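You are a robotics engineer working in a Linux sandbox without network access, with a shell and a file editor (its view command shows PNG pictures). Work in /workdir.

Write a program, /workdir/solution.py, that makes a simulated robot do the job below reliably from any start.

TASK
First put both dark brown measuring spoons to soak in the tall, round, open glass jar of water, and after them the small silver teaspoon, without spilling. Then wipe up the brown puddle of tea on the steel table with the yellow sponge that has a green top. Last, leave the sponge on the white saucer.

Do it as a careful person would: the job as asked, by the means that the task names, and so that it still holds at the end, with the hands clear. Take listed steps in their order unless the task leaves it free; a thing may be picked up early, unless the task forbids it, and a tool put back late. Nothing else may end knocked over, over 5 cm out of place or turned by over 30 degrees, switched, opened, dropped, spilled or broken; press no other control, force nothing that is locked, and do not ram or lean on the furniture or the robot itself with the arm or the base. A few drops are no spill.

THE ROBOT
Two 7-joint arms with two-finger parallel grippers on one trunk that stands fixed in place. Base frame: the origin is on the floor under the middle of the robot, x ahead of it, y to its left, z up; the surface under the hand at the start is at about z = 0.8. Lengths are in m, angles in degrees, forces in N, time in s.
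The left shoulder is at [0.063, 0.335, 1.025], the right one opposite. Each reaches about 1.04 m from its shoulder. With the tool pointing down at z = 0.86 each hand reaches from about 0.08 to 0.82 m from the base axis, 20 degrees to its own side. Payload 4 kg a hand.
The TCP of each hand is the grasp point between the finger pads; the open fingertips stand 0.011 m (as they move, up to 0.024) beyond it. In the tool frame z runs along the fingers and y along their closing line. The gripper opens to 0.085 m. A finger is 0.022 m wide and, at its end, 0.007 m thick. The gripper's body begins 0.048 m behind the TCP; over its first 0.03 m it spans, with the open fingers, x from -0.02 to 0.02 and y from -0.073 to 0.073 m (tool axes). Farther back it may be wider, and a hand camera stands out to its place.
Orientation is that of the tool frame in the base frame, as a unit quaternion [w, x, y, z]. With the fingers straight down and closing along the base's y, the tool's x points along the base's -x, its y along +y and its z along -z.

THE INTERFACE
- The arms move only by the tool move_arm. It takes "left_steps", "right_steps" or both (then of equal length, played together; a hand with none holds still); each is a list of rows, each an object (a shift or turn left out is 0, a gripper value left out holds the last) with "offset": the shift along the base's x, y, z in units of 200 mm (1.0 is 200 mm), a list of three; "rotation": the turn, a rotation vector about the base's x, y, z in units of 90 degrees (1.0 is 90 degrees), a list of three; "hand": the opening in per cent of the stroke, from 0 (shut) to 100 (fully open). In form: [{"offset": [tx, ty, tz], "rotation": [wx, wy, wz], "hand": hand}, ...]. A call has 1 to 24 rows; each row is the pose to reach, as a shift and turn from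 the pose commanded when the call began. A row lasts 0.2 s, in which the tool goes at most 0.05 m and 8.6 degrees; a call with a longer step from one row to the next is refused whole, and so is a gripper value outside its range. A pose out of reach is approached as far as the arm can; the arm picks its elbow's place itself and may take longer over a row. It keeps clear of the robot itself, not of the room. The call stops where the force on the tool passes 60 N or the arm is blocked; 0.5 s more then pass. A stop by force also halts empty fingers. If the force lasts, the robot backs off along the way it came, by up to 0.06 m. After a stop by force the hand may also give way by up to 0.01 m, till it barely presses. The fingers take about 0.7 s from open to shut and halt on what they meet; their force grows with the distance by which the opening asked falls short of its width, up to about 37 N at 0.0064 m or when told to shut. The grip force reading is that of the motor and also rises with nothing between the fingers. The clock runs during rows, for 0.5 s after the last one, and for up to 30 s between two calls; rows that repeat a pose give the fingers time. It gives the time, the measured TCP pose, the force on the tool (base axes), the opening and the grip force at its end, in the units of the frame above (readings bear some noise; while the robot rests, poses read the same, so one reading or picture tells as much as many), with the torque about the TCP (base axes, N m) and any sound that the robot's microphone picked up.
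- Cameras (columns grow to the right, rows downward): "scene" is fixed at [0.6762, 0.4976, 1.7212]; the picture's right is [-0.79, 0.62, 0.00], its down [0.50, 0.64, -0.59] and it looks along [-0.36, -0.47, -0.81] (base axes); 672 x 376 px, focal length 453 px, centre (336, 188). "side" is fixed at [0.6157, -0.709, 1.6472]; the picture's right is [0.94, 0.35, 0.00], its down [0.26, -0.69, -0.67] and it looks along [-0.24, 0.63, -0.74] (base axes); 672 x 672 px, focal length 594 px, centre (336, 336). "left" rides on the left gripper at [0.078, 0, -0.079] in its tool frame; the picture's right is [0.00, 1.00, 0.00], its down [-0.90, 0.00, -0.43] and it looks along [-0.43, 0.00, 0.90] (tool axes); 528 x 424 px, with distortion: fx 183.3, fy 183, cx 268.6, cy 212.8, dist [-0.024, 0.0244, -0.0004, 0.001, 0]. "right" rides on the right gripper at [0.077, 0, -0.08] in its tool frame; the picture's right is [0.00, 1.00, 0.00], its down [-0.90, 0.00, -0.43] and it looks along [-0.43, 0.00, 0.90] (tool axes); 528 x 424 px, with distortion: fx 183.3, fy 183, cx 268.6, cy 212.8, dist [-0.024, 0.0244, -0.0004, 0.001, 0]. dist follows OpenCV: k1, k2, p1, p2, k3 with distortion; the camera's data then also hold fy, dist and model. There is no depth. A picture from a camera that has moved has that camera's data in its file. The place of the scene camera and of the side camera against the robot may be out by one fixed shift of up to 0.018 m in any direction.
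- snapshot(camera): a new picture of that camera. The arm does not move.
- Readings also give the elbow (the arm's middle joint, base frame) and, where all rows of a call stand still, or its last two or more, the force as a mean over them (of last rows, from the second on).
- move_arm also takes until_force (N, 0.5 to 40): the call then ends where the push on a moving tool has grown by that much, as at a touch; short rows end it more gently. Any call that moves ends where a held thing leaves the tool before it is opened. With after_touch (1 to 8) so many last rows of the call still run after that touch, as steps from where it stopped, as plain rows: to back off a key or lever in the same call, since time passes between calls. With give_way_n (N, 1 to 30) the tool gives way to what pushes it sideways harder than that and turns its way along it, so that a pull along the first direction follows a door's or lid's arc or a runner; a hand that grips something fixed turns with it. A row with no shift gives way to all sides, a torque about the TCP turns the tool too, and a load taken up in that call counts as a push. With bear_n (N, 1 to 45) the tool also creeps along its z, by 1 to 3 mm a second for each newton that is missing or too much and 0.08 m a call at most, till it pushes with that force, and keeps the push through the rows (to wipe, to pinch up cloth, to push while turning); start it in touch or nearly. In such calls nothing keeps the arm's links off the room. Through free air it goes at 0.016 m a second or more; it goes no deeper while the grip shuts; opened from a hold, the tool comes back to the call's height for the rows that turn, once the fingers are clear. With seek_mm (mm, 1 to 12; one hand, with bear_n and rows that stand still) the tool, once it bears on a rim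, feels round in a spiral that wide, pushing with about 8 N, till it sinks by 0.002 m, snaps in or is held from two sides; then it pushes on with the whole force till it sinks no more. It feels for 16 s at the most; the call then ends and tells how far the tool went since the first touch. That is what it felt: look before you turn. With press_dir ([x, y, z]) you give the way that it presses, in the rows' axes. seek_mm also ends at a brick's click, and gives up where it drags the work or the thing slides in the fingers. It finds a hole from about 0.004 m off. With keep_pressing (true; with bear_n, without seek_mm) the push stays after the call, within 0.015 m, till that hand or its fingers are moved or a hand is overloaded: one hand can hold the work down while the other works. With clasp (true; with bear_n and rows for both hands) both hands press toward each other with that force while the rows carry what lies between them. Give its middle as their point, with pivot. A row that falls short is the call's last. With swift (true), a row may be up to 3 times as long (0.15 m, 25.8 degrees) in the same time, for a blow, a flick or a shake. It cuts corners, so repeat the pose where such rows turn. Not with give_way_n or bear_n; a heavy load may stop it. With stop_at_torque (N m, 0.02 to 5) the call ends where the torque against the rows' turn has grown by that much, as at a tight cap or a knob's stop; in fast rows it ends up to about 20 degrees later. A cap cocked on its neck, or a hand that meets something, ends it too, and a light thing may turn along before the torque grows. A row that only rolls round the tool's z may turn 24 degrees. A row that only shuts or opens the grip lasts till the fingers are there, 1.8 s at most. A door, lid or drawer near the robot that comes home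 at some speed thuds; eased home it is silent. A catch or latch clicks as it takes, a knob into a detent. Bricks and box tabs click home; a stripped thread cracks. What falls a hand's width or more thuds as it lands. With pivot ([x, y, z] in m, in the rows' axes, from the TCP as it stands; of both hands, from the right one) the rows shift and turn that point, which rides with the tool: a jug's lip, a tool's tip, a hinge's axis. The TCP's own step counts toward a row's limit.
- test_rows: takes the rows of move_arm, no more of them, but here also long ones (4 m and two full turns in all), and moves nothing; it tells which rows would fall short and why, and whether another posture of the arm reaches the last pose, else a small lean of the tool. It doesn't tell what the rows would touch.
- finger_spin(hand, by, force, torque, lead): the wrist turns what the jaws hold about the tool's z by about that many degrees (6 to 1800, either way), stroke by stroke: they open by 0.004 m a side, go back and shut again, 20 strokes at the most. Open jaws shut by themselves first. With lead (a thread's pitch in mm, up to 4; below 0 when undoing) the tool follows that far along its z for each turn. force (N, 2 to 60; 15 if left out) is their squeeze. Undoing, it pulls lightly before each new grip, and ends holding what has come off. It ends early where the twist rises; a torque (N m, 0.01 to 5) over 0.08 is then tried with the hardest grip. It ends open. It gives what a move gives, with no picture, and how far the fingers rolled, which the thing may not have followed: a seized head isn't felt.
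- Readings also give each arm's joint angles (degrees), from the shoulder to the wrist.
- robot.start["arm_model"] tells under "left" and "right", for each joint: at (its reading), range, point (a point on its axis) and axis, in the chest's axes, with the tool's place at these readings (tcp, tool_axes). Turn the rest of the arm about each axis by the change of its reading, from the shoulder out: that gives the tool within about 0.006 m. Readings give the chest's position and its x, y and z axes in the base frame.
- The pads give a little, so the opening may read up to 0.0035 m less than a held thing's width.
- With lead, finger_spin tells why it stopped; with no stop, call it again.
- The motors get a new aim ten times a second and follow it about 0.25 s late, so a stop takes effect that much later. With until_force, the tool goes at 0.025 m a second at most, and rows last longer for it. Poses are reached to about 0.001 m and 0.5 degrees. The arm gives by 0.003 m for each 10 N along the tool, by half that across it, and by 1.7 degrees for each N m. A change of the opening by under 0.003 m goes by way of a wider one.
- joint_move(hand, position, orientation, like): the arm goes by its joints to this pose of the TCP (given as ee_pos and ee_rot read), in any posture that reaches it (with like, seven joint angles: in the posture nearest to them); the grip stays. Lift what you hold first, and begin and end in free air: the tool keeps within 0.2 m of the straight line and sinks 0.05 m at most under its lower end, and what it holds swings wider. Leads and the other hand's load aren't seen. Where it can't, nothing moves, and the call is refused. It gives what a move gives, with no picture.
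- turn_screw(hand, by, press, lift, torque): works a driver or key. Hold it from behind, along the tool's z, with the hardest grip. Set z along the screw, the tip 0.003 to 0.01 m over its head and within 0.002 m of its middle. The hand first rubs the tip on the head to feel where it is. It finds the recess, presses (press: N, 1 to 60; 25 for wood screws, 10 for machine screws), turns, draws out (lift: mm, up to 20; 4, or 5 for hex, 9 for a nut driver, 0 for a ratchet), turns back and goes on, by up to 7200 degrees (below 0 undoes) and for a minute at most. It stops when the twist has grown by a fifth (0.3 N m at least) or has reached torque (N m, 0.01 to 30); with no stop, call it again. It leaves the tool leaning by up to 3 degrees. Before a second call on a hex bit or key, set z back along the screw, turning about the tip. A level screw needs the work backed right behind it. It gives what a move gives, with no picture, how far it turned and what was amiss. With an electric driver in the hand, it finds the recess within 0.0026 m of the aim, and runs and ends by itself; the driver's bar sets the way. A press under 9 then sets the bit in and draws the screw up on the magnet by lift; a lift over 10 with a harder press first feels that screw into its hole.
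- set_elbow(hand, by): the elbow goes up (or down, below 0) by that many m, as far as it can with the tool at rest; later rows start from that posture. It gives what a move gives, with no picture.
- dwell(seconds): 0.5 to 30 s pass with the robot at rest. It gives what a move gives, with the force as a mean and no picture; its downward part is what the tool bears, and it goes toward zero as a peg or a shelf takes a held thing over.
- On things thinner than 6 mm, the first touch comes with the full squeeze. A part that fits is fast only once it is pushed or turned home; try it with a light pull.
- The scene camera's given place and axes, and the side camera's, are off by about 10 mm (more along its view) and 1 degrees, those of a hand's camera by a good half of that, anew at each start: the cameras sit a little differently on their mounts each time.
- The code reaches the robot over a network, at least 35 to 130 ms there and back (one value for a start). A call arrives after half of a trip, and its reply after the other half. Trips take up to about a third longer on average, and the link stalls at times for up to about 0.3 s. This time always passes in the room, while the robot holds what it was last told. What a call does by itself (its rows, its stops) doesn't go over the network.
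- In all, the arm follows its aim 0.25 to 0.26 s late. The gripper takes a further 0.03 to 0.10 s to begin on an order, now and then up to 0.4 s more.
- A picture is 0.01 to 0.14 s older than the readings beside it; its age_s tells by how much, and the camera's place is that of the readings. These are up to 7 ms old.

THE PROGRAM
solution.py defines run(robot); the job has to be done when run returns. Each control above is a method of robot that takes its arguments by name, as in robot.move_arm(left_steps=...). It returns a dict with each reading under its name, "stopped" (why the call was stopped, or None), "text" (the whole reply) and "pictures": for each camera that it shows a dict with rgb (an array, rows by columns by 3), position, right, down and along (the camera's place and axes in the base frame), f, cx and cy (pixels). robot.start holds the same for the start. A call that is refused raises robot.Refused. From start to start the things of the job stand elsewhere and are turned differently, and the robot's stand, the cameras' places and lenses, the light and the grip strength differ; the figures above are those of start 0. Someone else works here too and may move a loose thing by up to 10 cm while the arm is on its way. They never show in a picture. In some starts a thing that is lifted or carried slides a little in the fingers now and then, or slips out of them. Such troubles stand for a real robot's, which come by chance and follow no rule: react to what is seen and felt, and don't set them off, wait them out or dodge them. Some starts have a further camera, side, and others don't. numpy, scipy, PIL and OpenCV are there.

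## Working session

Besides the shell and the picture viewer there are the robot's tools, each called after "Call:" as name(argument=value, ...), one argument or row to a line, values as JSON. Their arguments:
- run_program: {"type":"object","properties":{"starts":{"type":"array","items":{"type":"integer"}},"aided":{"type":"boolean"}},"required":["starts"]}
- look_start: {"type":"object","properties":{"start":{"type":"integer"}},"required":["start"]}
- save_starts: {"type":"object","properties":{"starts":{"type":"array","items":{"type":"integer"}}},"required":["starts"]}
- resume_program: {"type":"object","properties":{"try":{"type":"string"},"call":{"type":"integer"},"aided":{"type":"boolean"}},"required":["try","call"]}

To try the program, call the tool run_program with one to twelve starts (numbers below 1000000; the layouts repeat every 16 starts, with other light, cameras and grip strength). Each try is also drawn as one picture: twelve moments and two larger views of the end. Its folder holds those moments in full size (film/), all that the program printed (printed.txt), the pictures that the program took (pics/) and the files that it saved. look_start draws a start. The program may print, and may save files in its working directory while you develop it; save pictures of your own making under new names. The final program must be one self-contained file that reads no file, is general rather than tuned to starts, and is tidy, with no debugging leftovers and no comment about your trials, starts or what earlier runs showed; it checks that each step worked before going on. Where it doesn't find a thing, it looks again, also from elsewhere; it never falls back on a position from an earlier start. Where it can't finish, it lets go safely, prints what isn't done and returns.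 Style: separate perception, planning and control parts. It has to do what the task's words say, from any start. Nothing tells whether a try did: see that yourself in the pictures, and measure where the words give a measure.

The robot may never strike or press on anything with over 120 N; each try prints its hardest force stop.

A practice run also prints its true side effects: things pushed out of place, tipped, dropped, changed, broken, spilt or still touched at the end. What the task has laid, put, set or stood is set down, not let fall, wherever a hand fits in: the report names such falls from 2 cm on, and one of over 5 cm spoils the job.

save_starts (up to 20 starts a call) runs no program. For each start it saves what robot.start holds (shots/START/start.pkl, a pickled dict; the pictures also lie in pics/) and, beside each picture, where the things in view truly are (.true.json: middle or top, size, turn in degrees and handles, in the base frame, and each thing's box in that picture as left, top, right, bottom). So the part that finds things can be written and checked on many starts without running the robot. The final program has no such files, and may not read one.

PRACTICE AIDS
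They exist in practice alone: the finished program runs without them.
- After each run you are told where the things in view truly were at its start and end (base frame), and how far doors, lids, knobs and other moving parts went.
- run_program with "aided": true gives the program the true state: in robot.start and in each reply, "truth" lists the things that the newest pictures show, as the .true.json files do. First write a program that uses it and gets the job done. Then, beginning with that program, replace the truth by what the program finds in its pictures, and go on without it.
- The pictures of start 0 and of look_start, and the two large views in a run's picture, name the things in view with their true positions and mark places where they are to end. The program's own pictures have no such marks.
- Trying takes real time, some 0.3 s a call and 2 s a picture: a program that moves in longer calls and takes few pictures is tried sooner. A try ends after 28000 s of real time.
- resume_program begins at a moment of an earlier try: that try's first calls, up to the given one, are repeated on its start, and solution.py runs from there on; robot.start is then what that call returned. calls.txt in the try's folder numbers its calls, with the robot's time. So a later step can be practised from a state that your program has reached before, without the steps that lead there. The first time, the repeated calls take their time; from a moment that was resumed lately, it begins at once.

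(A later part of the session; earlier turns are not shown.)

```bash
cd /workdir; grep -n "SETBACK" runs/027_start68/dbg.txt | head -8; awk 'NR>=60 && NR<=330' runs/027_start68/dbg.txt | grep -v "sweep\|  pic \|find_\|possible_" | cut -c1-260 | head -150
```

```text
46:SETBACK the left arm did not arrive: what it held slipped out
147:SETBACK the left arm did not arrive: what it held slipped out
149:SETBACK the left arm did not arrive: stopped in row 1 (left hand): the held thing left the tool; the commanded pose is now the measured one
203:SETBACK the left arm did not arrive: what it held slipped out
244:SETBACK the measuring spoon is not where it was
253:SETBACK the measuring spoon is not where it was
254:SETBACK no measuring spoon is found
372:SETBACK the measuring spoon is not where it was
    96.5 park           l  7   p[0.4502, 0.4171, 1.13] q[-1, 12, 16, 78, -3, 90, 46] F[0.5, -0.5, 0.1] w0.0854 g0.0  
   108.4 look_into_jar  l 11   p[0.5434, 0.0798, 1.0914] q[32, 33, 10, 52, -5, 95, -24] F[-0.3, -0.2, 0.9] w0.0854 g0.2  
    truth [('measu', [0.382, 0.255, 0.798], -6.0, 10), ('glass', [0.6, 0.05, 0.882], 64.0, 0), ('measu', [0.47, 0.178, 0.803], 0.0, 6), ('teasp', [0.423, 0.37, 0.807], -13.0, 0), ('spong', [0.393, 0.058, 0.816], None, None), ('sauce', [0.456, -0.202, 0.81], 23
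   110.0 look_into_jar  l  4   p[0.51, 0.0199, 1.087] q[38, 34, 9, 53, -5, 94, -31] F[-0.3, 0.6, 0.1] w0.0854 g0.0  
    truth [('measu', [0.382, 0.255, 0.798], -6.0, 10), ('glass', [0.6, 0.05, 0.882], 64.0, 0), ('measu', [0.47, 0.178, 0.803], 0.0, 6), ('teasp', [0.423, 0.37, 0.807], -13.0, 0), ('spong', [0.393, 0.058, 0.816], None, None), ('sauce', [0.456, -0.202, 0.81], 23
   113.2 look_at_spoon  l 10   p[0.3975, 0.1964, 0.9616] q[31, 13, 12, 109, -3, 59, -32] F[-0.5, -0.3, -0.3] w0.0854 g0.0  
    truth [('measu', [0.382, 0.255, 0.798], -6.0, 10), ('glass', [0.6, 0.05, 0.882], 64.0, 0), ('measu', [0.47, 0.178, 0.803], 0.0, 6), ('teasp', [0.423, 0.37, 0.807], -13.0, 0), ('spong', [0.393, 0.058, 0.816], None, None), ('sauce', [0.456, -0.202, 0.81], 23
   115.2 look_at_spoon  l  6   p[0.3884, 0.1504, 0.9598] q[32, 14, 5, 107, -1, 59, -12] F[0.5, 0.2, 0.1] w0.0854 g0.0  
    truth [('measu', [0.382, 0.255, 0.798], -6.0, 10), ('glass', [0.6, 0.05, 0.882], 64.0, 0), ('measu', [0.47, 0.178, 0.803], 0.0, 6), ('teasp', [0.423, 0.37, 0.807], -13.0, 0), ('spong', [0.393, 0.058, 0.816], None, None), ('sauce', [0.456, -0.202, 0.81], 23
    spoon_grasp Grasp(pose=array([ 0.3982, 0.1782, 0.8226, 180.1045, 0. , 0. ]), opening=np.float64(0.035695652173913045)) (0.0s)
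   117.7 reach_down     l  5   p[0.397, 0.1782, 0.8622] q[32, 23, 10, 117, -6, 40, -19] F[-0.8, -0.2, -1.2] w0.0356 g0.0  
   120.2 reach_down     l  9 U p[0.3978, 0.1797, 0.8277] q[30, 28, 8, 119, -7, 34, -17] F[0.1, -0.4, 0.6] w0.0356 g0.0  
   122.6 reach_down     l 13 U p[0.3987, 0.1778, 0.8229] q[30, 28, 8, 119, -7, 33, -17] F[0.5, 0.0, 0.2] w0.0356 g0.1 stopped in row 9 (left hand): the force on the tool changed by as much as was as 
    truth [('measu', [0.382, 0.255, 0.798], -6.0, 10), ('glass', [0.6, 0.05, 0.882], 64.0, 0), ('measu', [0.47, 0.178, 0.803], 0.0, 6), ('teasp', [0.423, 0.37, 0.807], -13.0, 0), ('spong', [0.393, 0.058, 0.816], None, None), ('sauce', [0.456, -0.202, 0.81], 23
    still_there False (0.0s)
   124.6 pick_spoon     l  6   p[0.3993, 0.178, 0.8731] q[31, 22, 9, 116, -5, 43, -18] F[0.1, -0.3, 0.3] w0.0356 g0.0  
   126.3 look_at_spoon  l  5   p[0.4048, 0.2322, 0.9594] q[25, 12, 12, 110, -3, 58, -13] F[0.0, -0.2, -1.0] w0.0356 g0.0  
    truth [('measu', [0.382, 0.255, 0.798], -6.0, 10), ('glass', [0.6, 0.05, 0.882], 64.0, 0), ('measu', [0.47, 0.178, 0.803], 0.0, 6), ('teasp', [0.423, 0.37, 0.807], -13.0, 0), ('spong', [0.393, 0.058, 0.816], None, None), ('sauce', [0.456, -0.202, 0.81], 23
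   128.5 look_at_spoon  l  7   p[0.3803, 0.1645, 0.9618] q[30, 13, 3, 109, -1, 59, 3] F[0.3, 0.7, -0.8] w0.0356 g0.1  
    truth [('measu', [0.382, 0.255, 0.798], -6.0, 10), ('glass', [0.6, 0.05, 0.882], 64.0, 0), ('measu', [0.47, 0.178, 0.803], 0.0, 6), ('teasp', [0.423, 0.37, 0.807], -13.0, 0), ('spong', [0.393, 0.058, 0.816], None, None), ('sauce', [0.456, -0.202, 0.81], 23
    spoon_grasp Grasp(pose=array([ 0.3984, 0.1782, 0.8226, 180.1139, 0. , 0. ]), opening=np.float64(0.035695652173913045)) (0.0s)
   131.4 reach_down     l  7   p[0.398, 0.179, 0.8619] q[31, 23, 9, 117, -5, 40, -19] F[0.5, -0.7, -0.9] w0.0356 g0.1  
   133.8 reach_down     l  9 U p[0.3992, 0.1775, 0.8266] q[30, 28, 8, 119, -6, 34, -18] F[-0.7, -0.4, -0.2] w0.0356 g0.0  
   135.9 reach_down     l 12 U p[0.399, 0.1764, 0.8232] q[30, 28, 7, 118, -7, 34, -17] F[-0.4, -0.1, 0.1] w0.0356 g0.1 stopped in row 7 (left hand): the force on the tool changed by as much as was as 
    truth [('measu', [0.382, 0.255, 0.798], -6.0, 10), ('glass', [0.6, 0.05, 0.882], 64.0, 0), ('measu', [0.47, 0.178, 0.803], 0.0, 6), ('teasp', [0.423, 0.37, 0.807], -13.0, 0), ('spong', [0.393, 0.058, 0.816], None, None), ('sauce', [0.456, -0.202, 0.81], 23
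    still_there False (0.0s)
   137.9 pick_spoon     l  6   p[0.3991, 0.1767, 0.874] q[30, 22, 8, 115, -5, 43, -19] F[-0.2, -0.1, 0.0] w0.0356 g0.0  
   139.7 look_at_spoon  l  5   p[0.4188, 0.2239, 0.9632] q[25, 14, 11, 106, -3, 60, -14] F[0.1, -0.6, 1.0] w0.0356 g0.1  
    truth [('measu', [0.382, 0.255, 0.798], -6.0, 10), ('glass', [0.6, 0.05, 0.882], 64.0, 0), ('measu', [0.47, 0.178, 0.803], 0.0, 6), ('teasp', [0.423, 0.37, 0.807], -13.0, 0), ('spong', [0.393, 0.058, 0.816], None, None), ('sauce', [0.456, -0.202, 0.81], 23
   141.5 look_at_spoon  l  5   p[0.3849, 0.1416, 0.9422] q[42, 10, 7, 118, 9, 42, -41] F[-0.6, -0.1, -0.3] w0.0356 g0.1  
    truth [('measu', [0.382, 0.255, 0.798], -6.0, 10), ('glass', [0.6, 0.05, 0.882], 64.0, 0), ('measu', [0.47, 0.178, 0.803], 0.0, 6), ('teasp', [0.423, 0.37, 0.807], -13.0, 0), ('spong', [0.393, 0.058, 0.816], None, None), ('sauce', [0.456, -0.202, 0.81], 23
    spoon_grasp Grasp(pose=array([ 0.3983, 0.1785, 0.8226, 179.996 , 0. , 0. ]), opening=np.float64(0.035695652173913045)) (0.0s)
   144.0 reach_down     l  5   p[0.3992, 0.1781, 0.8647] q[27, 23, 5, 116, -3, 41, -21] F[-0.2, -1.2, 0.7] w0.0356 g0.1  
   145.2 reach_down     l  3   p[0.3977, 0.1809, 0.8608] q[27, 23, 5, 117, -3, 40, -20] F[0.5, 0.0, 0.6] w0.0356 g0.0  
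   147.7 reach_down     l  9 U p[0.3976, 0.1778, 0.8281] q[28, 27, 4, 119, -3, 34, -21] F[-0.6, 0.4, -0.4] w0.0356 g0.0  
   149.8 reach_down     l 13 U p[0.398, 0.1771, 0.8229] q[28, 28, 4, 119, -4, 33, -21] F[-0.8, 0.0, -0.4] w0.0356 g0.1 stopped in row 8 (left hand): the force on the tool changed by as much as was as 
    truth [('measu', [0.382, 0.255, 0.798], -6.0, 10), ('glass', [0.6, 0.05, 0.882], 64.0, 0), ('measu', [0.47, 0.178, 0.803], 0.0, 6), ('teasp', [0.423, 0.37, 0.807], -13.0, 0), ('spong', [0.393, 0.058, 0.816], None, None), ('sauce', [0.456, -0.202, 0.81], 23
    still_there False (0.0s)
   151.8 pick_spoon     l  6   p[0.3977, 0.1781, 0.873] q[28, 22, 5, 116, -2, 42, -22] F[0.7, -0.3, 0.4] w0.0356 g0.1  
   153.5 look_at_spoon  l  5   p[0.4129, 0.2102, 0.9608] q[24, 14, 6, 107, -2, 59, -17] F[-0.1, -0.3, 0.0] w0.0356 g0.0  
    truth [('measu', [0.382, 0.255, 0.798], -6.0, 10), ('glass', [0.6, 0.05, 0.882], 64.0, 0), ('measu', [0.47, 0.178, 0.803], 0.0, 6), ('teasp', [0.423, 0.37, 0.807], -13.0, 0), ('spong', [0.393, 0.058, 0.816], None, None), ('sauce', [0.456, -0.202, 0.81], 23
   155.7 look_at_spoon  l  7   p[0.3914, 0.1846, 0.9598] q[23, 13, 0, 109, 0, 58, 7] F[-0.2, 0.1, 0.9] w0.0356 g0.0  
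    truth [('measu', [0.382, 0.255, 0.798], -6.0, 10), ('glass', [0.6, 0.05, 0.882], 64.0, 0), ('measu', [0.47, 0.178, 0.803], 0.0, 6), ('teasp', [0.423, 0.37, 0.807], -13.0, 0), ('spong', [0.393, 0.058, 0.816], None, None), ('sauce', [0.456, -0.202, 0.81], 23
    spoon_grasp Grasp(pose=array([ 0.3981, 0.1784, 0.8226, 179.7519, 0. , 0. ]), opening=np.float64(0.035695652173913045)) (0.0s)
   158.6 reach_down     l  7   p[0.3971, 0.1779, 0.8609] q[28, 23, 5, 117, -3, 40, -21] F[0.0, 0.7, 0.4] w0.0356 g0.1  
   159.8 reach_down     l  3   p[0.3986, 0.1787, 0.8632] q[28, 23, 5, 116, -3, 40, -20] F[-0.1, 0.0, 0.0] w0.0356 g0.1  
   162.4 reach_down     l 10 U p[0.3979, 0.1785, 0.8273] q[28, 27, 5, 119, -4, 34, -20] F[0.1, -0.2, 0.3] w0.0356 g0.0  
   164.6 reach_down     l 12 U p[0.3987, 0.1785, 0.8229] q[28, 28, 5, 119, -4, 33, -20] F[0.7, 0.3, 0.7] w0.0356 g0.1 stopped in row 8 (left hand): the force on the tool changed by as much as was as 
    truth [('measu', [0.382, 0.255, 0.798], -6.0, 10), ('glass', [0.6, 0.05, 0.882], 64.0, 0), ('measu', [0.47, 0.178, 0.803], 0.0, 6), ('teasp', [0.423, 0.37, 0.807], -13.0, 0), ('spong', [0.393, 0.058, 0.816], None, None), ('sauce', [0.456, -0.202, 0.81], 23
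    still_there True (0.0s)
   166.0 shut_fingers   l  3   p[0.3996, 0.1789, 0.8242] q[27, 28, 5, 118, -4, 34, -20] F[0.3, -0.1, 0.0] w0.0356 g0.1  
   167.2 shut_fingers   l  1   p[0.3989, 0.1802, 0.8243] q[27, 28, 5, 118, -4, 34, -20] F[-1.1, 0.1, -0.6] w0.0201 g32.1  
   169.0 pinch          l  6   p[0.3984, 0.1784, 0.8746] q[28, 22, 5, 115, -3, 43, -21] F[-0.2, -0.2, 0.6] w0.0 g26.7  
SETBACK the left arm did not arrive: what it held slipped out
   169.8 clear_hands    l  5   p[0.3985, 0.1784, 0.8746] q[28, 22, 5, 115, -3, 43, -21] F[-1.0, -0.7, 0.4] w0.0 g26.6 stopped in row 1 (left hand): the held thing left the tool; the commanded pose i 
SETBACK the left arm did not arrive: stopped in row 1 (left hand): the held thing left the tool; the commanded pose is now the measured one
   172.9 park           l 12   p[0.4503, 0.4212, 1.1307] q[0, 12, 18, 78, -4, 91, 18] F[-0.2, 0.2, 0.3] w0.0 g26.7  
   187.8 park           r  5   p[0.4504, -0.4196, 1.1297] q[-9, 12, 5, 78, -1, 90, 14] F[0.2, -1.4, -1.0] w0.0852 g0.0  
   206.4 park           l  4   p[0.4486, 0.4194, 1.1279] q[-12, 12, 2, 78, 0, 90, 14] F[-0.1, -1.1, -0.3] w0.0851 g0.0  
   217.7 look_into_jar  l 11   p[0.5329, 0.083, 1.0913] q[23, 32, -10, 55, 5, 93, -31] F[0.0, 0.2, -0.9] w0.0851 g0.0  
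    truth [('measu', [0.382, 0.255, 0.798], -6.0, 10), ('glass', [0.6, 0.05, 0.882], 64.0, 0), ('measu', [0.466, 0.179, 0.803], -1.0, 6), ('teasp', [0.423, 0.37, 0.807], -13.0, 0), ('spong', [0.393, 0.058, 0.816], None, None), ('sauce', [0.456, -0.202, 0.81], 
   219.3 look_into_jar  l  4   p[0.5147, 0.0072, 1.0903] q[31, 36, -9, 48, 6, 96, -38] F[-0.7, -0.8, 0.1] w0.0851 g0.1  
    truth [('measu', [0.382, 0.255, 0.798], -6.0, 10), ('glass', [0.6, 0.05, 0.882], 64.0, 0), ('measu', [0.466, 0.179, 0.803], -1.0, 6), ('teasp', [0.423, 0.37, 0.807], -13.0, 0), ('spong', [0.393, 0.058, 0.816], None, None), ('sauce', [0.456, -0.202, 0.81], 
   222.6 look_at_spoon  l 11   p[0.3979, 0.2346, 0.962] q[10, 12, -6, 110, 1, 58, -17] F[0.4, -0.4, 0.7] w0.0851 g0.2  
    truth [('measu', [0.382, 0.255, 0.798], -6.0, 10), ('glass', [0.6, 0.05, 0.882], 64.0, 0), ('measu', [0.466, 0.179, 0.803], -1.0, 6), ('teasp', [0.423, 0.37, 0.807], -13.0, 0), ('spong', [0.393, 0.058, 0.816], None, None), ('sauce', [0.456, -0.202, 0.81], 
   224.8 look_at_spoon  l  7   p[0.3796, 0.1636, 0.9588] q[15, 14, -15, 109, 4, 58, -2] F[0.8, 0.8, -0.8] w0.0851 g0.2  
    truth [('measu', [0.382, 0.255, 0.798], -6.0, 10), ('glass', [0.6, 0.05, 0.882], 64.0, 0), ('measu', [0.466, 0.179, 0.803], -1.0, 6), ('teasp', [0.423, 0.37, 0.807], -13.0, 0), ('spong', [0.393, 0.058, 0.816], None, None), ('sauce', [0.456, -0.202, 0.81], 
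    spoon_grasp Grasp(pose=array([ 0.3939, 0.1804, 0.8226, 179.4006, 0. , 0. ]), opening=np.float64(0.035695652173913045)) (0.0s)
   227.4 reach_down     l  6   p[0.3946, 0.1819, 0.8609] q[19, 23, -6, 117, 4, 40, -27] F[-0.1, 0.3, 0.3] w0.0355 g0.1  
   228.6 reach_down     l  3   p[0.3934, 0.1792, 0.864] q[20, 23, -6, 117, 4, 40, -28] F[-0.2, -0.5, -0.3] w0.0355 g0.0  
   231.3 reach_down     l 10 U p[0.3938, 0.1797, 0.8268] q[20, 28, -6, 119, 4, 34, -28] F[-0.4, -0.1, 0.3] w0.0355 g0.0  
   233.5 reach_down     l 12 U p[0.3935, 0.1802, 0.823] q[20, 28, -6, 119, 4, 33, -28] F[0.1, 0.0, 0.2] w0.0355 g0.1 stopped in row 8 (left hand): the force on the tool changed by as much as was as 
    truth [('measu', [0.382, 0.255, 0.798], -6.0, 10), ('glass', [0.6, 0.05, 0.882], 64.0, 0), ('measu', [0.466, 0.179, 0.803], -1.0, 6), ('teasp', [0.423, 0.37, 0.807], -13.0, 0), ('spong', [0.393, 0.058, 0.816], None, None), ('sauce', [0.456, -0.202, 0.81], 
    still_there True (0.0s)
   234.9 shut_fingers   l  3   p[0.3946, 0.1812, 0.8236] q[19, 28, -6, 119, 4, 33, -28] F[1.1, -0.1, -0.2] w0.0355 g0.1  
   236.1 shut_fingers   l  1   p[0.3947, 0.1816, 0.8241] q[19, 28, -6, 119, 4, 33, -28] F[0.8, 1.5, 2.1] w0.0201 g32.9  
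   238.0 pinch          l  6   p[0.394, 0.1807, 0.8754] q[18, 22, -7, 116, 3, 42, -26] F[0.1, 0.2, 0.1] w0.0201 g32.8  
    plan_dip Dip(release=array([ 0.6001, 0.049 , 0.9801, 280. , 75.8774, 0. ]), spot=array([-0.0056, 0.0315]), bowl_z=np.float64(0.837773060139783)) (0.4s)
   241.0 dip_spoon      l 16   p[0.4423, 0.148, 1.0839] q[20, 15, -7, 82, 2, 82, -26] F[-0.2, -0.3, 1.3] w0.0 g26.9 stopped in row 10 (left hand): the held thing left the tool; the commanded pose  
SETBACK the left arm did not arrive: what it held slipped out
   242.7 clear_hands    l  5   p[0.443, 0.1473, 1.1221] q[20, 15, -7, 75, 2, 90, -26] F[-0.4, -0.4, -0.6] w0.0 g26.8  
   245.1 park           l  9   p[0.4493, 0.4206, 1.1291] q[-9, 12, 6, 78, -1, 90, 15] F[0.9, 0.6, -0.1] w0.0 g26.5  
   256.4 park           r 11   p[0.4511, -0.4191, 1.1303] q[-1, 12, 16, 78, -3, 90, 46] F[-0.4, -0.2, 0.3] w0.0852 g0.1  
   271.2 park           l  7   p[0.4499, 0.4203, 1.1295] q[14, 13, 36, 79, -7, 91, 51] F[-0.4, 0.5, 0.3] w0.0851 g0.1  
   273.6 park           l  0 HPOL p[0.4501, 0.4204, 1.1294] q[-12, 12, 1, 78, 0, 90, 43] F[-0.2, -0.8, -0.8] w0.0851 g0.0  
   283.4 look_into_jar  l 11   p[0.5534, 0.0938, 1.0892] q[24, 34, -2, 51, 1, 95, -26] F[-0.6, 0.0, 0.3] w0.0851 g0.0  
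    truth [('measu', [0.382, 0.255, 0.798], -6.0, 10), ('glass', [0.6, 0.05, 0.882], 64.0, 0), ('measu', [0.137, 0.334, 0.011], -98.0, 180), ('teasp', [0.423, 0.37, 0.807], -13.0, 0), ('spong', [0.393, 0.058, 0.816], None, None), ('sauce', [0.456, -0.202, 0.81
   285.2 look_into_jar  l  5   p[0.4904, 0.0128, 1.0906] q[34, 31, -3, 56, 2, 92, -37] F[0.2, -0.2, -0.2] w0.0851 g0.1  
    truth [('measu', [0.382, 0.255, 0.798], -6.0, 10), ('glass', [0.6, 0.05, 0.882], 64.0, 0), ('measu', [0.137, 0.334, 0.011], -98.0, 180), ('teasp', [0.423, 0.37, 0.807], -13.0, 0), ('spong', [0.393, 0.058, 0.816], None, None), ('sauce', [0.456, -0.202, 0.81
   288.9 look_at_spoon  l 13   p[0.3196, 0.2923, 0.9599] q[13, 0, 5, 124, 0, 56, -8] F[0.6, -1.0, 0.2] w0.0851 g0.0  
    truth [('measu', [0.382, 0.255, 0.798], -6.0, 10), ('glass', [0.6, 0.05, 0.882], 64.0, 0), ('measu', [0.137, 0.334, 0.011], -98.0, 180), ('teasp', [0.423, 0.37, 0.807], -13.0, 0), ('spong', [0.393, 0.058, 0.816], None, None), ('sauce', [0.456, -0.202, 0.81
   291.1 look_at_spoon  l  7   p[0.304, 0.2612, 0.9607] q[17, -1, 1, 125, 0, 56, 15] F[1.2, -1.1, 0.1] w0.0851 g0.1  
    truth [('measu', [0.382, 0.255, 0.798], -6.0, 10), ('glass', [0.6, 0.05, 0.882], 64.0, 0), ('measu', [0.137, 0.334, 0.011], -98.0, 180), ('teasp', [0.423, 0.37, 0.807], -13.0, 0), ('spong', [0.393, 0.058, 0.816], None, None), ('sauce', [0.456, -0.202, 0.81
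SETBACK the measuring spoon is not where it was
   293.8 look_at_spoon  l  7   p[0.3759, 0.1808, 0.9614] q[24, 11, -1, 111, 0, 58, -25] F[-0.3, -0.4, 0.1] w0.0851 g0.0  
    truth [('measu', [0.382, 0.255, 0.798], -6.0, 10), ('glass', [0.6, 0.05, 0.882], 64.0, 0), ('measu', [0.137, 0.334, 0.011], -98.0, 180), ('teasp', [0.423, 0.37, 0.807], -13.0, 0), ('spong', [0.393, 0.058, 0.816], None, None), ('sauce', [0.456, -0.202, 0.81
   295.8 look_at_spoon  l  6   p[0.3683, 0.1464, 0.9587] q[25, 13, -7, 109, 2, 58, -3] F[0.1, 0.8, 0.3] w0.0851 g0.0  
    truth [('measu', [0.382, 0.255, 0.798], -6.0, 10), ('glass', [0.6, 0.05, 0.882], 64.0, 0), ('measu', [0.137, 0.334, 0.011], -98.0, 180), ('teasp', [0.423, 0.37, 0.807], -13.0, 0), ('spong', [0.393, 0.058, 0.816], None, None), ('sauce', [0.456, -0.202, 0.81
SETBACK the measuring spoon is not where it was
SETBACK no measuring spoon is found
   298.2 clear_hands    l  5   p[0.3683, 0.1461, 0.9992] q[24, 10, -7, 104, 1, 65, -2] F[-0.9, -0.9, 0.3] w0.0851 g0.0  
   300.9 park           l 10   p[0.4503, 0.42, 1.1261] q[-6, 12, 10, 79, -2, 90, 45] F[-0.5, 0.0, 0.0] w0.0851 g0.0  
   313.8 park           r  5   p[0.4492, -0.4189, 1.1298] q[11, 12, 31, 79, -6, 91, 20] F[-0.9, 0.3, 0.0] w0.0852 g0.1  
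   316.0 park           r  0 HPOL p[0.4491, -0.4192, 1.1298] q[-12, 12, 2, 78, 0, 91, 13] F[0.4, 0.1, -0.1] w0.0852 g0.2  
   331.2 park           l  4   p[0.4498, 0.4176, 1.1277] q[12, 12, 33, 79, -7, 91, 20] F[-0.3, 0.9, 0.2] w0.0851 g0.1  
   333.5 park           l  0 HPOL p[0.4499, 0.418, 1.1274] q[-11, 12, 3, 78, -1, 90, 13] F[1.3, -0.5, 1.0] w0.0851 g0.1  
   343.1 look_into_jar  l 11   p[0.5335, 0.0969, 1.0874] q[22, 31, -8, 57, 4, 92, -29] F[-0.4, 0.2, 0.3] w0.0851 g0.1  
    truth [('measu', [0.382, 0.255, 0.798], -6.0, 10), ('glass', [0.6, 0.05, 0.882], 64.0, 0), ('measu', [0.137, 0.334, 0.011], -98.0, 180), ('teasp', [0.423, 0.37, 0.807], -13.0, 0), ('spong', [0.393, 0.058, 0.816], None, None), ('sauce', [0.456, -0.202, 0.81
   344.9 look_into_jar  l  5   p[0.5024, -0.0004, 1.0925] q[33, 35, -8, 50, 5, 95, -40] F[0.9, -0.6, 0.5] w0.0851 g0.1  
    truth [('measu', [0.382, 0.255, 0.798], -6.0, 10), ('glass', [0.6, 0.05, 0.882], 64.0, 0), ('measu', [0.137, 0.334, 0.011], -98.0, 180), ('teasp', [0.423, 0.37, 0.807], -13.0, 0), ('spong', [0.393, 0.058, 0.816], None, None), ('sauce', [0.456, -0.202, 0.81
   348.1 look_at_spoon  l 10   p[0.3943, 0.1974, 0.9616] q[16, 13, -7, 109, 2, 59, -23] F[0.9, 0.3, 0.0] w0.0851 g0.1  
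    truth [('measu', [0.382, 0.255, 0.798], -6.0, 10), ('glass', [0.6, 0.05, 0.882], 64.0, 0), ('measu', [0.137, 0.334, 0.011], -98.0, 180), ('teasp', [0.423, 0.37, 0.807], -13.0, 0), ('spong', [0.393, 0.058, 0.816], None, None), ('sauce', [0.456, -0.202, 0.81
   349.9 look_at_spoon  l  5   p[0.3516, 0.106, 0.9459] q[34, 10, -11, 118, 14, 45, -55] F[-0.3, 0.0, 0.0] w0.0851 g0.1  
    truth [('measu', [0.382, 0.255, 0.798], -6.0, 10), ('glass', [0.6, 0.05, 0.882], 64.0, 0), ('measu', [0.137, 0.334, 0.011], -98.0, 180), ('teasp', [0.423, 0.37, 0.807], -13.0, 0), ('spong', [0.393, 0.058, 0.816], None, None), ('sauce', [0.456, -0.202, 0.81
    spoon_grasp None (0.0s)
    spoon_grasp Grasp(pose=array([ 0.3476, 0.2558, 0.8226, 176.845 , 0. , 0. ]), opening=np.float64(0.035695652173913045)) (0.0s)
    plan_drag [Grasp(pose=array([ 0.4095, 0.2502, 0.8234, 176.845 , 0. , 0. ]), opening=np.float64(0.0257)), [0.04 0. ]] (1.1s)
   354.8 reach_down     l 12   p[0.4088, 0.2528, 0.8626] q[11, 22, -1, 119, 1, 39, -10] F[-0.7, 0.5, 0.5] w0.026 g0.0  
   356.0 reach_down     l  3   p[0.4096, 0.2488, 0.8627] q[12, 22, -1, 118, 1, 39, -10] F[-1.3, 0.1, 0.4] w0.026 g0.1  
   358.4 reach_down     l  9 U p[0.4107, 0.2501, 0.8276] q[12, 27, -1, 120, 1, 33, -10] F[-0.2, -0.9, 0.0] w0.026 g0.0  
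   360.8 reach_down     l 12 U p[0.4101, 0.2492, 0.824] q[12, 27, -1, 120, 1, 32, -11] F[-0.8, -0.5, -0.4] w0.026 g0.1 stopped in row 9 (left hand): the force on the tool changed by as much as was as 
   362.0 shut_fingers   l  3   p[0.4101, 0.2492, 0.824] q[12, 27, -1, 120, 1, 32, -11] F[-0.1, -0.6, 0.5] w0.026 g0.0  
   363.2 shut_fingers   l  1   p[0.4102, 0.2491, 0.8244] q[12, 27, -1, 120, 1, 32, -11] F[-0.3, -0.5, 2.5] w0.0089 g33.1  
   365.7 drag           l  9   p[0.4482, 0.2491, 0.8259] q[11, 30, -1, 113, 0, 38, -9] F[-4.1, 0.1, 6.6] w0.0089 g33.1  
   367.3 drag           l  1   p[0.4484, 0.2492, 0.8259] q[11, 30, -1, 113, 0, 38, -9] F[0.2, 0.6, -0.3] w0.0261 g0.0  
   369.1 drag           l  6   p[0.4495, 0.2489, 0.8746] q[11, 25, -1, 110, 1, 45, -10] F[0.5, -0.8, -0.1] w0.0261 g0.0  
   371.0 look_at_spoon  l  6   p[0.3592, 0.2892, 0.9589] q[7, 6, 0, 118, 0, 56, -7] F[-0.1, -0.3, 1.2] w0.0261 g0.1  
    truth [('measu', [0.419, 0.251, 0.802], -3.0, 8), ('glass', [0.6, 0.05, 0.882], 64.0, 0), ('measu', [0.137, 0.334, 0.011], -98.0, 180), ('teasp', [0.423, 0.37, 0.807], -13.0, 0), ('spong', [0.393, 0.058, 0.816], None, None), ('sauce', [0.456, -0.202, 0.81]
   373.0 look_at_spoon  l  6   p[0.3424, 0.2595, 0.9608] q[9, 4, -5, 120, 0, 56, 15] F[-0.3, -0.2, 0.1] w0.0261 g0.1  
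    truth [('measu', [0.419, 0.251, 0.802], -3.0, 8), ('glass', [0.6, 0.05, 0.882], 64.0, 0), ('measu', [0.137, 0.334, 0.011], -98.0, 180), ('teasp', [0.423, 0.37, 0.807], -13.0, 0), ('spong', [0.393, 0.058, 0.816], None, None), ('sauce', [0.456, -0.202, 0.81]
    spoon_grasp Grasp(pose=array([ 0.3477, 0.256 , 0.8226, 176.2201, 0. , 0. ]), opening=np.float64(0.035695652173913045)) (0.0s)
   375.5 reach_down     l  6   p[0.3472, 0.2538, 0.863] q[13, 16, -2, 129, 1, 35, -12] F[0.2, 0.9, -0.3] w0.0356 g0.1  
   376.8 reach_down     l  3   p[0.348, 0.257, 0.8619] q[12, 16, -2, 129, 1, 35, -10] F[0.2, 0.4, -0.1] w0.0356 g0.1  
   379.2 reach_down     l  9 U p[0.3475, 0.2569, 0.8276] q[13, 21, -1, 131, 1, 27, -11] F[-0.1, 0.3, 0.6] w0.0356 g0.1  
   381.6 reach_down     l 13 U p[0.3479, 0.2558, 0.8231] q[13, 22, -1, 132, 1, 26, -11] F[0.2, 0.9, 0.3] w0.0356 g0.0 stopped in row 9 (left hand): the force on the tool changed by as much as was as 
    truth [('measu', [0.419, 0.251, 0.802], -3.0, 8), ('glass', [0.6, 0.05, 0.882], 64.0, 0), ('measu', [0.137, 0.334, 0.011], -98.0, 180), ('teasp', [0.423, 0.37, 0.807], -13.0, 0), ('spong', [0.393, 0.058, 0.816], None, None), ('sauce', [0.456, -0.202, 0.81]
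    still_there True (0.0s)
   383.0 shut_fingers   l  3   p[0.3477, 0.2555, 0.8231] q[13, 22, -1, 132, 1, 26, -11] F[-0.3, 0.2, -0.3] w0.0356 g0.0  
   384.2 shut_fingers   l  1   p[0.3481, 0.2558, 0.8244] q[13, 22, -1, 132, 1, 26, -11] F[-0.1, 2.0, 3.8] w0.0201 g33.2  
   386.1 pinch          l  6   p[0.3477, 0.2555, 0.8738] q[13, 14, -2, 128, 0, 38, -11] F[0.0, 0.0, -0.1] w0.0201 g33.4  
    plan_dip Dip(release=array([ 0.6003, 0.0494, 0.9801, 280. , 75.8774, 0. ]), spot=array([-0.0056, 0.0315]), bowl_z=np.float64(0.837773060139783)) (0.3s)
   391.3 dip_spoon      l 20   p[0.5181, 0.1158, 1.1298] q[28, 27, 6, 56, -3, 97, -69] F[-0.4, -0.3, -0.2] w0.0197 g32.4  
   395.9 dip_spoon      l 20   p[0.6007, 0.0489, 1.1777] q[-3, 30, -2, 86, -80, 76, -66] F[-0.1, 0.2, -0.6] w0.0197 g33.1  
   398.6 dip_spoon      r 10   p[0.4766, -0.1211, 1.1196] q[22, 22, -8, 66, 3, 93, -44] F[0.1, -0.2, 0.1] w0.0852 g0.1  
```

View /workdir/runs/027_start68/film.png

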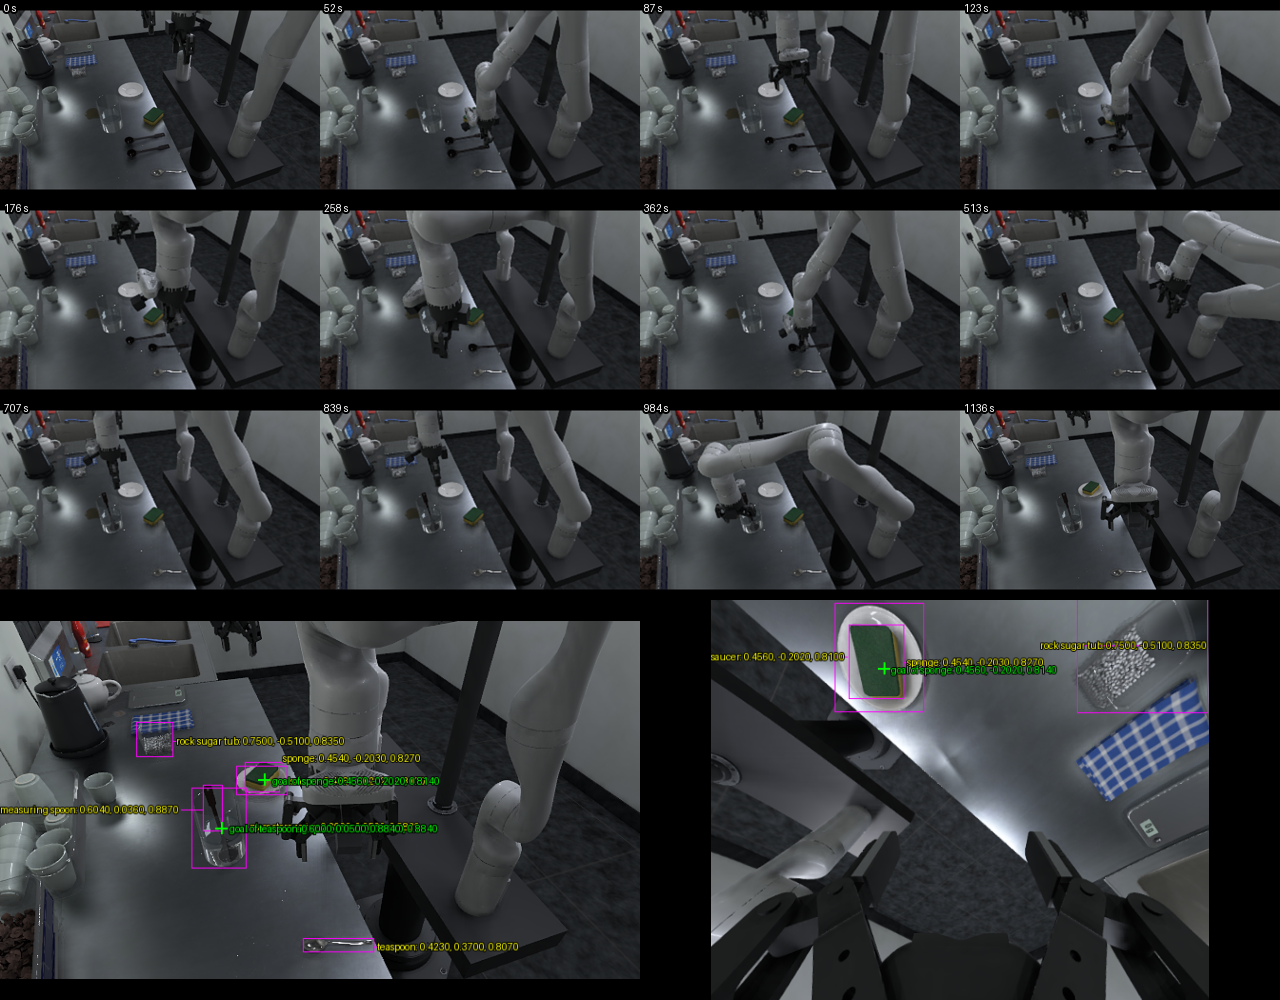

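```bash
cd /workdir && sed -n 30,50p runs/027_start68/dbg.txt | cut -c1-230; cat t27.py 2>/dev/null | head -40; ls *.py | tr '\n' ' '
```

```text
  pic 12 left look_at_spoon
    truth [('measu', [0.473, 0.249, 0.803], 0.0, 6), ('glass', [0.6, 0.05, 0.882], 64.0, 0), ('measu', [0.47, 0.178, 0.803], 0.0, 6), ('teasp', [0.423, 0.37, 0.807], -13.0, 0), ('spong', [0.393, 0.058, 0.816], None, None), ('sauce
    possible_spoons [[1.825, measuring spoon[0.4721 0.2492 0.4071]], [1.119, measuring spoon[ 0.4689  0.1779 -0.785 ]]] (0.7s)
    find_spoons [measuring spoon[0.4721 0.2492 0.4071], measuring spoon[ 0.4689  0.1779 -0.785 ]] (0.7s)
    spoon_grasp Grasp(pose=array([ 0.4011, 0.2487, 0.8226, 180.4071, 0. , 0. ]), opening=np.float64(0.035695652173913045)) (0.0s)
    52.2 reach_down     l  7   p[0.4001, 0.2487, 0.8623] q[20, 21, 8, 120, -5, 38, -8] F[-0.4, 0.3, 0.5] w0.0359 g0.0  
    54.7 reach_down     l  9 U p[0.4017, 0.2477, 0.8285] q[20, 26, 8, 122, -6, 32, -8] F[0.2, 1.0, -1.4] w0.0359 g0.0  
    57.0 reach_down     l 13 U p[0.4009, 0.2487, 0.8232] q[19, 26, 8, 122, -6, 31, -8] F[-0.5, 0.4, 0.0] w0.0359 g0.0 stopped in row 9 (left hand): the force on the tool changed by as much as was as 
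  pic 13 left pick_spoon
    truth [('measu', [0.473, 0.249, 0.803], 0.0, 6), ('glass', [0.6, 0.05, 0.882], 64.0, 0), ('measu', [0.47, 0.178, 0.803], 0.0, 6), ('teasp', [0.423, 0.37, 0.807], -13.0, 0), ('spong', [0.393, 0.058, 0.816], None, None), ('sauce
    still_there True (0.0s)
    58.4 shut_fingers   l  3   p[0.4023, 0.249, 0.824] q[18, 26, 7, 122, -7, 32, -7] F[-0.4, 0.3, 0.0] w0.0359 g0.0  
    59.5 shut_fingers   l  1   p[0.4025, 0.249, 0.8243] q[18, 26, 7, 122, -7, 32, -7] F[-0.6, -0.5, -0.5] w0.0199 g33.2  
    61.3 pinch          l  6   p[0.403, 0.2487, 0.8729] q[20, 20, 8, 119, -5, 41, -8] F[0.4, 0.5, 0.4] w0.0199 g32.7  
    plan_dip Dip(release=array([ 0.6002, 0.0493, 0.9801, 280. , 75.8774, 0. ]), spot=array([-0.0056, 0.0315]), bowl_z=np.float64(0.837773060139783)) (0.4s)
    64.3 dip_spoon      l 14   p[0.4006, 0.247, 1.0686] q[21, 5, 8, 97, -1, 77, -13] F[-0.8, -0.2, -0.5] w0.0 g26.5 stopped in row 9 (left hand): the held thing left the tool; the commanded pose i 
SETBACK the left arm did not arrive: what it held slipped out
    66.0 clear_hands    l  5   p[0.4011, 0.249, 1.1083] q[21, 4, 8, 90, -1, 85, -13] F[-0.7, 0.9, -0.2] w0.0 g27.4  
    68.0 park           l  7   p[0.451, 0.4188, 1.1313] q[2, 12, 19, 78, -4, 91, 16] F[-1.1, 0.6, -0.4] w0.0 g27.1  
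    70.0 sweep          r  7   p[0.5499, -0.3597, 1.11] q[-1, 25, 4, 62, -1, 93, 35] F[-0.5, 1.0, 0.5] w0.0852 g0.0  
  pic 14 right sweep
"""slips: where the hand was, where the spoon came to lie"""
import sys,glob,re,ast,numpy as np
np.set_printoptions(precision=3,suppress=True,linewidth=200)
n=0
for d in sorted(sum((glob.glob(a) for a in sys.argv[1:]),[])):
    try: L=open(d+'/dbg.txt').read().split('\n')
    except OSError: continue
    n+=1; kind=None
    for i,l in enumerate(L):
        if 'spoon_grasp' in l: kind=[m for m in L[:i] if 'find_spoons' in m][-1].split('[')[1]; x0=None
        if re.search(r' pinch +l  [3-9] ',l): tl=float(l.split()[0]); p0=re.search(r'p(\[.*?\])',l).group(1)
        if 'SETBACK' in l and 'slipped' in l:
            m=[m for m in L[:i] if re.match(r' +\d+\.\d ',m)][-2:]
            if float(m[0].split(' w')[1].split()[0])<0.016 and 'meas' in kind: m=m[:1]
            m=m[-1]; p=np.array(ast.literal_eval(re.search(r'p(\[.*?\])',m).group(1)))
            T=next((T for T in (ast.literal_eval(k[10:]) for k in L[i:] if k.startswith('    truth')) if any(t[0]==kind[:5] and t[1][2]<0.83 for t in T)),[])
            c=min((t for t in T if t[0]==kind[:5] and t[1][2]<0.83),key=lambda t:np.hypot(*(np.array(t[1])-p)[:2])+(t[2]==0),default=None)
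            print(f"{d[5:]:12} {kind[:5]} {m.split()[1]:10} +{float(m.split()[0])-tl:4.1f}s hand {p} ->",c and f"{c[1]} tilt {c[3]} moved {(np.array(c[1])-p)[:2]}")
print(n,'runs')
base.py dev.py ed.py fake.py fake2.py geo.py kin.py lay.py mkset.py mkstand.py mont.py pv.py showlog.py smoke.py solution.py t1.py t10.py t11.py t12.py t13.py t14.py t15.py t16.py t17.py t18.py t19.py t2.py t20.py t21.py t22.py t23.py t24.py t25.py t26.py t27.py t28.py t29.py t3.py t30.py t31.py t32.py t33.py t34.py t35.py t36.py t4.py t5.py t6.py t7.py t8.py t9.py 
```

```bash
cd /workdir && grep -n "SETBACK" runs/027_start76/dbg.txt | head -3; L=$(grep -n "SETBACK" runs/027_start76/dbg.txt | head -1 | cut -d: -f1); awk -v a=$((L-75)) -v b=$L 'NR>=a && NR<=b' runs/027_start76/dbg.txt | sed -E "s/truth .*\('teasp', ([^)]*)\).*/truth tea \1/" | cut -c1-200
```

```text
201:SETBACK the fingers don't get round the teaspoon
291:SETBACK the fingers don't get round the teaspoon
384:SETBACK the fingers don't get round the teaspoon
   154.2 dip_spoon      l  1   p[0.6092, 0.0295, 0.9903] q[-4, 53, -8, 106, -107, 78, -18] F[-1.2, 0.3, -0.2] w0.0287 g0.0  
   156.4 dip_spoon      l  8   p[0.6095, 0.0289, 1.0706] q[-5, 43, -9, 106, -106, 75, -28] F[0.2, 0.3, 0.2] w0.0287 g0.0  
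   158.9 park           r  9   p[0.4483, -0.4222, 1.1289] q[-6, 11, 10, 79, -2, 90, 16] F[-0.2, 0.5, 0.9] w0.0852 g0.1  
   162.3 look_into_jar  l 13   p[0.5888, 0.058, 1.0853] q[19, 42, 10, 43, -30, 98, -84] F[-0.4, 0.0, -0.2] w0.0287 g0.1  
   165.5 look_into_jar  l 13   p[0.5684, 0.0867, 1.0885] q[28, 37, 6, 47, -3, 97, -24] F[0.5, -1.0, 0.1] w0.0287 g0.1  
  pic 29 left look_into_jar
    truth tea [0.469, 0.539, 0.807], 176.0, 0
   167.3 look_into_jar  l  5   p[0.5244, -0.0172, 1.0906] q[38, 40, 5, 40, -3, 100, -35] F[-0.1, 0.5, 0.2] w0.0287 g0.0  
  pic 30 left look_into_jar
    truth tea [0.469, 0.539, 0.807], 176.0, 0
    find_jar [0.6284 0.0339] (0.1s)
    find_standing [[[-0.004 -0.024 0.821 ] [-0.024 0.04 0.9772]], [[-0. 0.024 0.843 ] [ 0.012 -0.048 0.9965]]] (1.3s)
   172.9 look_at_spoon  l 17   p[0.531, 0.3369, 1.064] q[15, 23, 25, 76, -10, 83, -64] F[0.7, -0.2, -0.4] w0.0287 g0.1  
   176.9 look_at_spoon  l 17   p[0.5332, 0.562, 0.9585] q[-1, 38, 46, 78, -28, 75, -116] F[-0.5, -0.1, -0.2] w0.0287 g0.0  
  pic 31 left look_at_spoon
    truth tea [0.469, 0.539, 0.807], 176.0, 0
   178.9 look_at_spoon  l  6   p[0.533, 0.4507, 0.962] q[10, 32, 40, 86, -21, 70, -102] F[-0.6, 0.5, 0.5] w0.0287 g0.0  
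  pic 32 left look_at_spoon
    truth tea [0.469, 0.539, 0.807], 176.0, 0
    possible_spoons [[1.875, teaspoon[  0.4688   0.5387 175.881 ]]] (0.4s)
    find_spoons [teaspoon[  0.4688   0.5387 175.881 ]] (0.4s)
    spoon_grasp Grasp(pose=array([ 0.4827, 0.5377, 0.8235, 355.881 , 0. , 0. ]), opening=np.float64(0.023933333333333334)) (0.0s)
   181.7 reach_down     l  8   p[0.4815, 0.5379, 0.8633] q[3, 40, 47, 98, -33, 58, -120] F[0.5, 0.7, -0.7] w0.0239 g0.1  
   184.2 reach_down     l  9 U p[0.4846, 0.5366, 0.8283] q[2, 43, 44, 100, -36, 53, -118] F[-0.3, 0.2, -0.2] w0.0239 g0.0  
   186.2 reach_down     l 13 U p[0.4835, 0.5373, 0.8238] q[1, 43, 44, 100, -37, 52, -117] F[-0.1, 1.1, 0.2] w0.0239 g0.1 stopped in row 7 (left hand): the force on the tool changed by as much as was a
  pic 33 left pick_spoon
    truth tea [0.513, 0.585, 0.807], 171.0, 18
    still_there False (0.0s)
   188.3 pick_spoon     l  6   p[0.4836, 0.5382, 0.8741] q[3, 38, 47, 98, -33, 58, -120] F[-0.1, 0.8, 0.7] w0.0239 g0.1  
   189.9 look_at_spoon  l  5   p[0.5262, 0.5479, 0.9602] q[1, 37, 47, 80, -27, 74, -118] F[0.5, -0.8, -0.3] w0.0239 g0.1  
  pic 34 left look_at_spoon
    truth tea [0.513, 0.585, 0.807], 171.0, 18
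   192.3 look_at_spoon  l  8   p[0.5332, 0.4429, 0.9603] q[9, 31, 36, 86, -18, 69, -90] F[-0.4, 1.0, -0.3] w0.0239 g0.0  
  pic 35 left look_at_spoon
    truth tea [0.513, 0.585, 0.807], 171.0, 18
    possible_spoons [[1.545, teaspoon[  0.5132   0.5861 170.0929]]] (0.4s)
    find_spoons [teaspoon[  0.5132   0.5861 170.0929]] (0.4s)
    spoon_grasp Grasp(pose=array([ 0.527 , 0.5837, 0.8235, 350.0929, 0. , 0. ]), opening=np.float64(0.023933333333333334)) (0.0s)
   195.3 reach_down     l  9   p[0.527, 0.5822, 0.8648] q[-4, 45, 44, 85, -33, 63, -116] F[0.8, -2.8, 4.3] w0.0236 g0.1  
   196.6 reach_down     l  3   p[0.5277, 0.5829, 0.8643] q[-4, 45, 44, 85, -33, 63, -116] F[-0.3, -4.0, 6.4] w0.0236 g0.0  
   197.8 reach_down     l 10 U p[0.527, 0.5834, 0.8635] q[-4, 45, 44, 85, -33, 63, -116] F[0.1, -0.5, 2.5] w0.0236 g0.0 stopped in row 3 (left hand): the force on the tool changed by as much as was as
   199.6 pick_spoon     l  6   p[0.5265, 0.584, 0.914] q[-4, 42, 46, 81, -31, 70, -118] F[-0.2, 0.1, 0.1] w0.0239 g0.0  
   201.8 look_at_spoon  l  8   p[0.5539, 0.5997, 0.9592] q[-7, 43, 44, 69, -29, 79, -116] F[-0.2, 0.0, 0.2] w0.0239 g0.1  
  pic 36 left look_at_spoon
    truth tea [0.513, 0.585, 0.807], 171.0, 18
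   204.6 look_at_spoon  l 10   p[0.5675, 0.4694, 0.9597] q[2, 35, 31, 78, -18, 72, -76] F[-0.9, 0.7, -0.1] w0.0239 g0.0  
  pic 37 left look_at_spoon
    truth tea [0.513, 0.585, 0.807], 171.0, 18
    possible_spoons [[1.358, teaspoon[  0.5131   0.5858 169.3632]]] (0.4s)
    find_spoons [teaspoon[  0.5131   0.5858 169.3632]] (0.4s)
    spoon_grasp Grasp(pose=array([ 0.5268, 0.5832, 0.8235, 349.3632, 0. , 0. ]), opening=np.float64(0.023933333333333334)) (0.0s)
   208.0 reach_down     l 11   p[0.5266, 0.5835, 0.8643] q[-4, 45, 43, 85, -33, 63, -115] F[0.9, -0.5, 0.2] w0.0239 g0.0  
   209.1 reach_down     l 10 U p[0.5261, 0.5837, 0.8643] q[-4, 45, 43, 85, -33, 63, -115] F[0.0, -0.6, 0.4] w0.0236 g0.0 stopped in row 2 (left hand): the force on the tool changed by as much as was a
   210.9 pick_spoon     l  6   p[0.5264, 0.5836, 0.9146] q[-4, 42, 45, 81, -30, 70, -117] F[0.0, -0.6, -0.6] w0.0236 g0.1  
   213.2 look_at_spoon  l  8   p[0.5587, 0.6153, 0.9603] q[-9, 44, 44, 66, -29, 80, -116] F[0.8, -1.0, 0.3] w0.0236 g0.0  
  pic 38 left look_at_spoon
    truth tea [0.513, 0.585, 0.807], 171.0, 18
   215.0 look_at_spoon  l  5   p[0.583, 0.5052, 0.9437] q[5, 48, 43, 62, -20, 86, -118] F[0.0, 0.0, -0.2] w0.0236 g0.0  
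  pic 39 left look_at_spoon
    truth tea [0.513, 0.585, 0.807], 171.0, 18
    possible_spoons [[1.908, teaspoon[  0.5139   0.5858 168.8599]]] (0.4s)
    find_spoons [teaspoon[  0.5139   0.5858 168.8599]] (0.4s)
    spoon_grasp Grasp(pose=array([ 0.5277, 0.5831, 0.8235, 348.8599, 0. , 0. ]), opening=np.float64(0.023933333333333334)) (0.0s)
   217.3 reach_down     l  6   p[0.5277, 0.584, 0.8653] q[-5, 45, 42, 84, -32, 63, -115] F[-0.2, 0.1, 0.4] w0.0236 g0.0  
   218.5 reach_down     l  3   p[0.5282, 0.5827, 0.8641] q[-5, 45, 42, 85, -32, 63, -115] F[0.0, -0.8, 0.2] w0.0236 g0.1  
   219.8 reach_down     l 10 U p[0.5284, 0.5821, 0.8616] q[-5, 45, 42, 85, -33, 62, -115] F[-0.3, -0.4, 0.1] w0.0236 g0.1 stopped in row 3 (left hand): the force on the tool changed by as much as was 
   221.6 pick_spoon     l  6   p[0.5286, 0.5828, 0.9117] q[-4, 42, 44, 81, -30, 69, -117] F[-0.5, 0.2, 0.3] w0.0236 g0.0  
   223.9 look_at_spoon  l  8   p[0.5758, 0.6111, 0.9596] q[-10, 46, 43, 62, -29, 82, -118] F[0.0, 0.6, 0.4] w0.0236 g0.0  
  pic 40 left look_at_spoon
    truth tea [0.513, 0.585, 0.807], 171.0, 18
   226.4 look_at_spoon  l  9   p[0.5626, 0.4817, 0.9601] q[2, 35, 33, 78, -19, 72, -87] F[-0.9, 0.1, 0.0] w0.0236 g0.0  
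  pic 41 left look_at_spoon
    truth tea [0.513, 0.585, 0.807], 171.0, 18
    possible_spoons [[1.777, teaspoon[  0.5135   0.5855 169.2372]]] (0.4s)
    find_spoons [teaspoon[  0.5135   0.5855 169.2372]] (0.4s)
SETBACK the fingers don't get round the teaspoon
```

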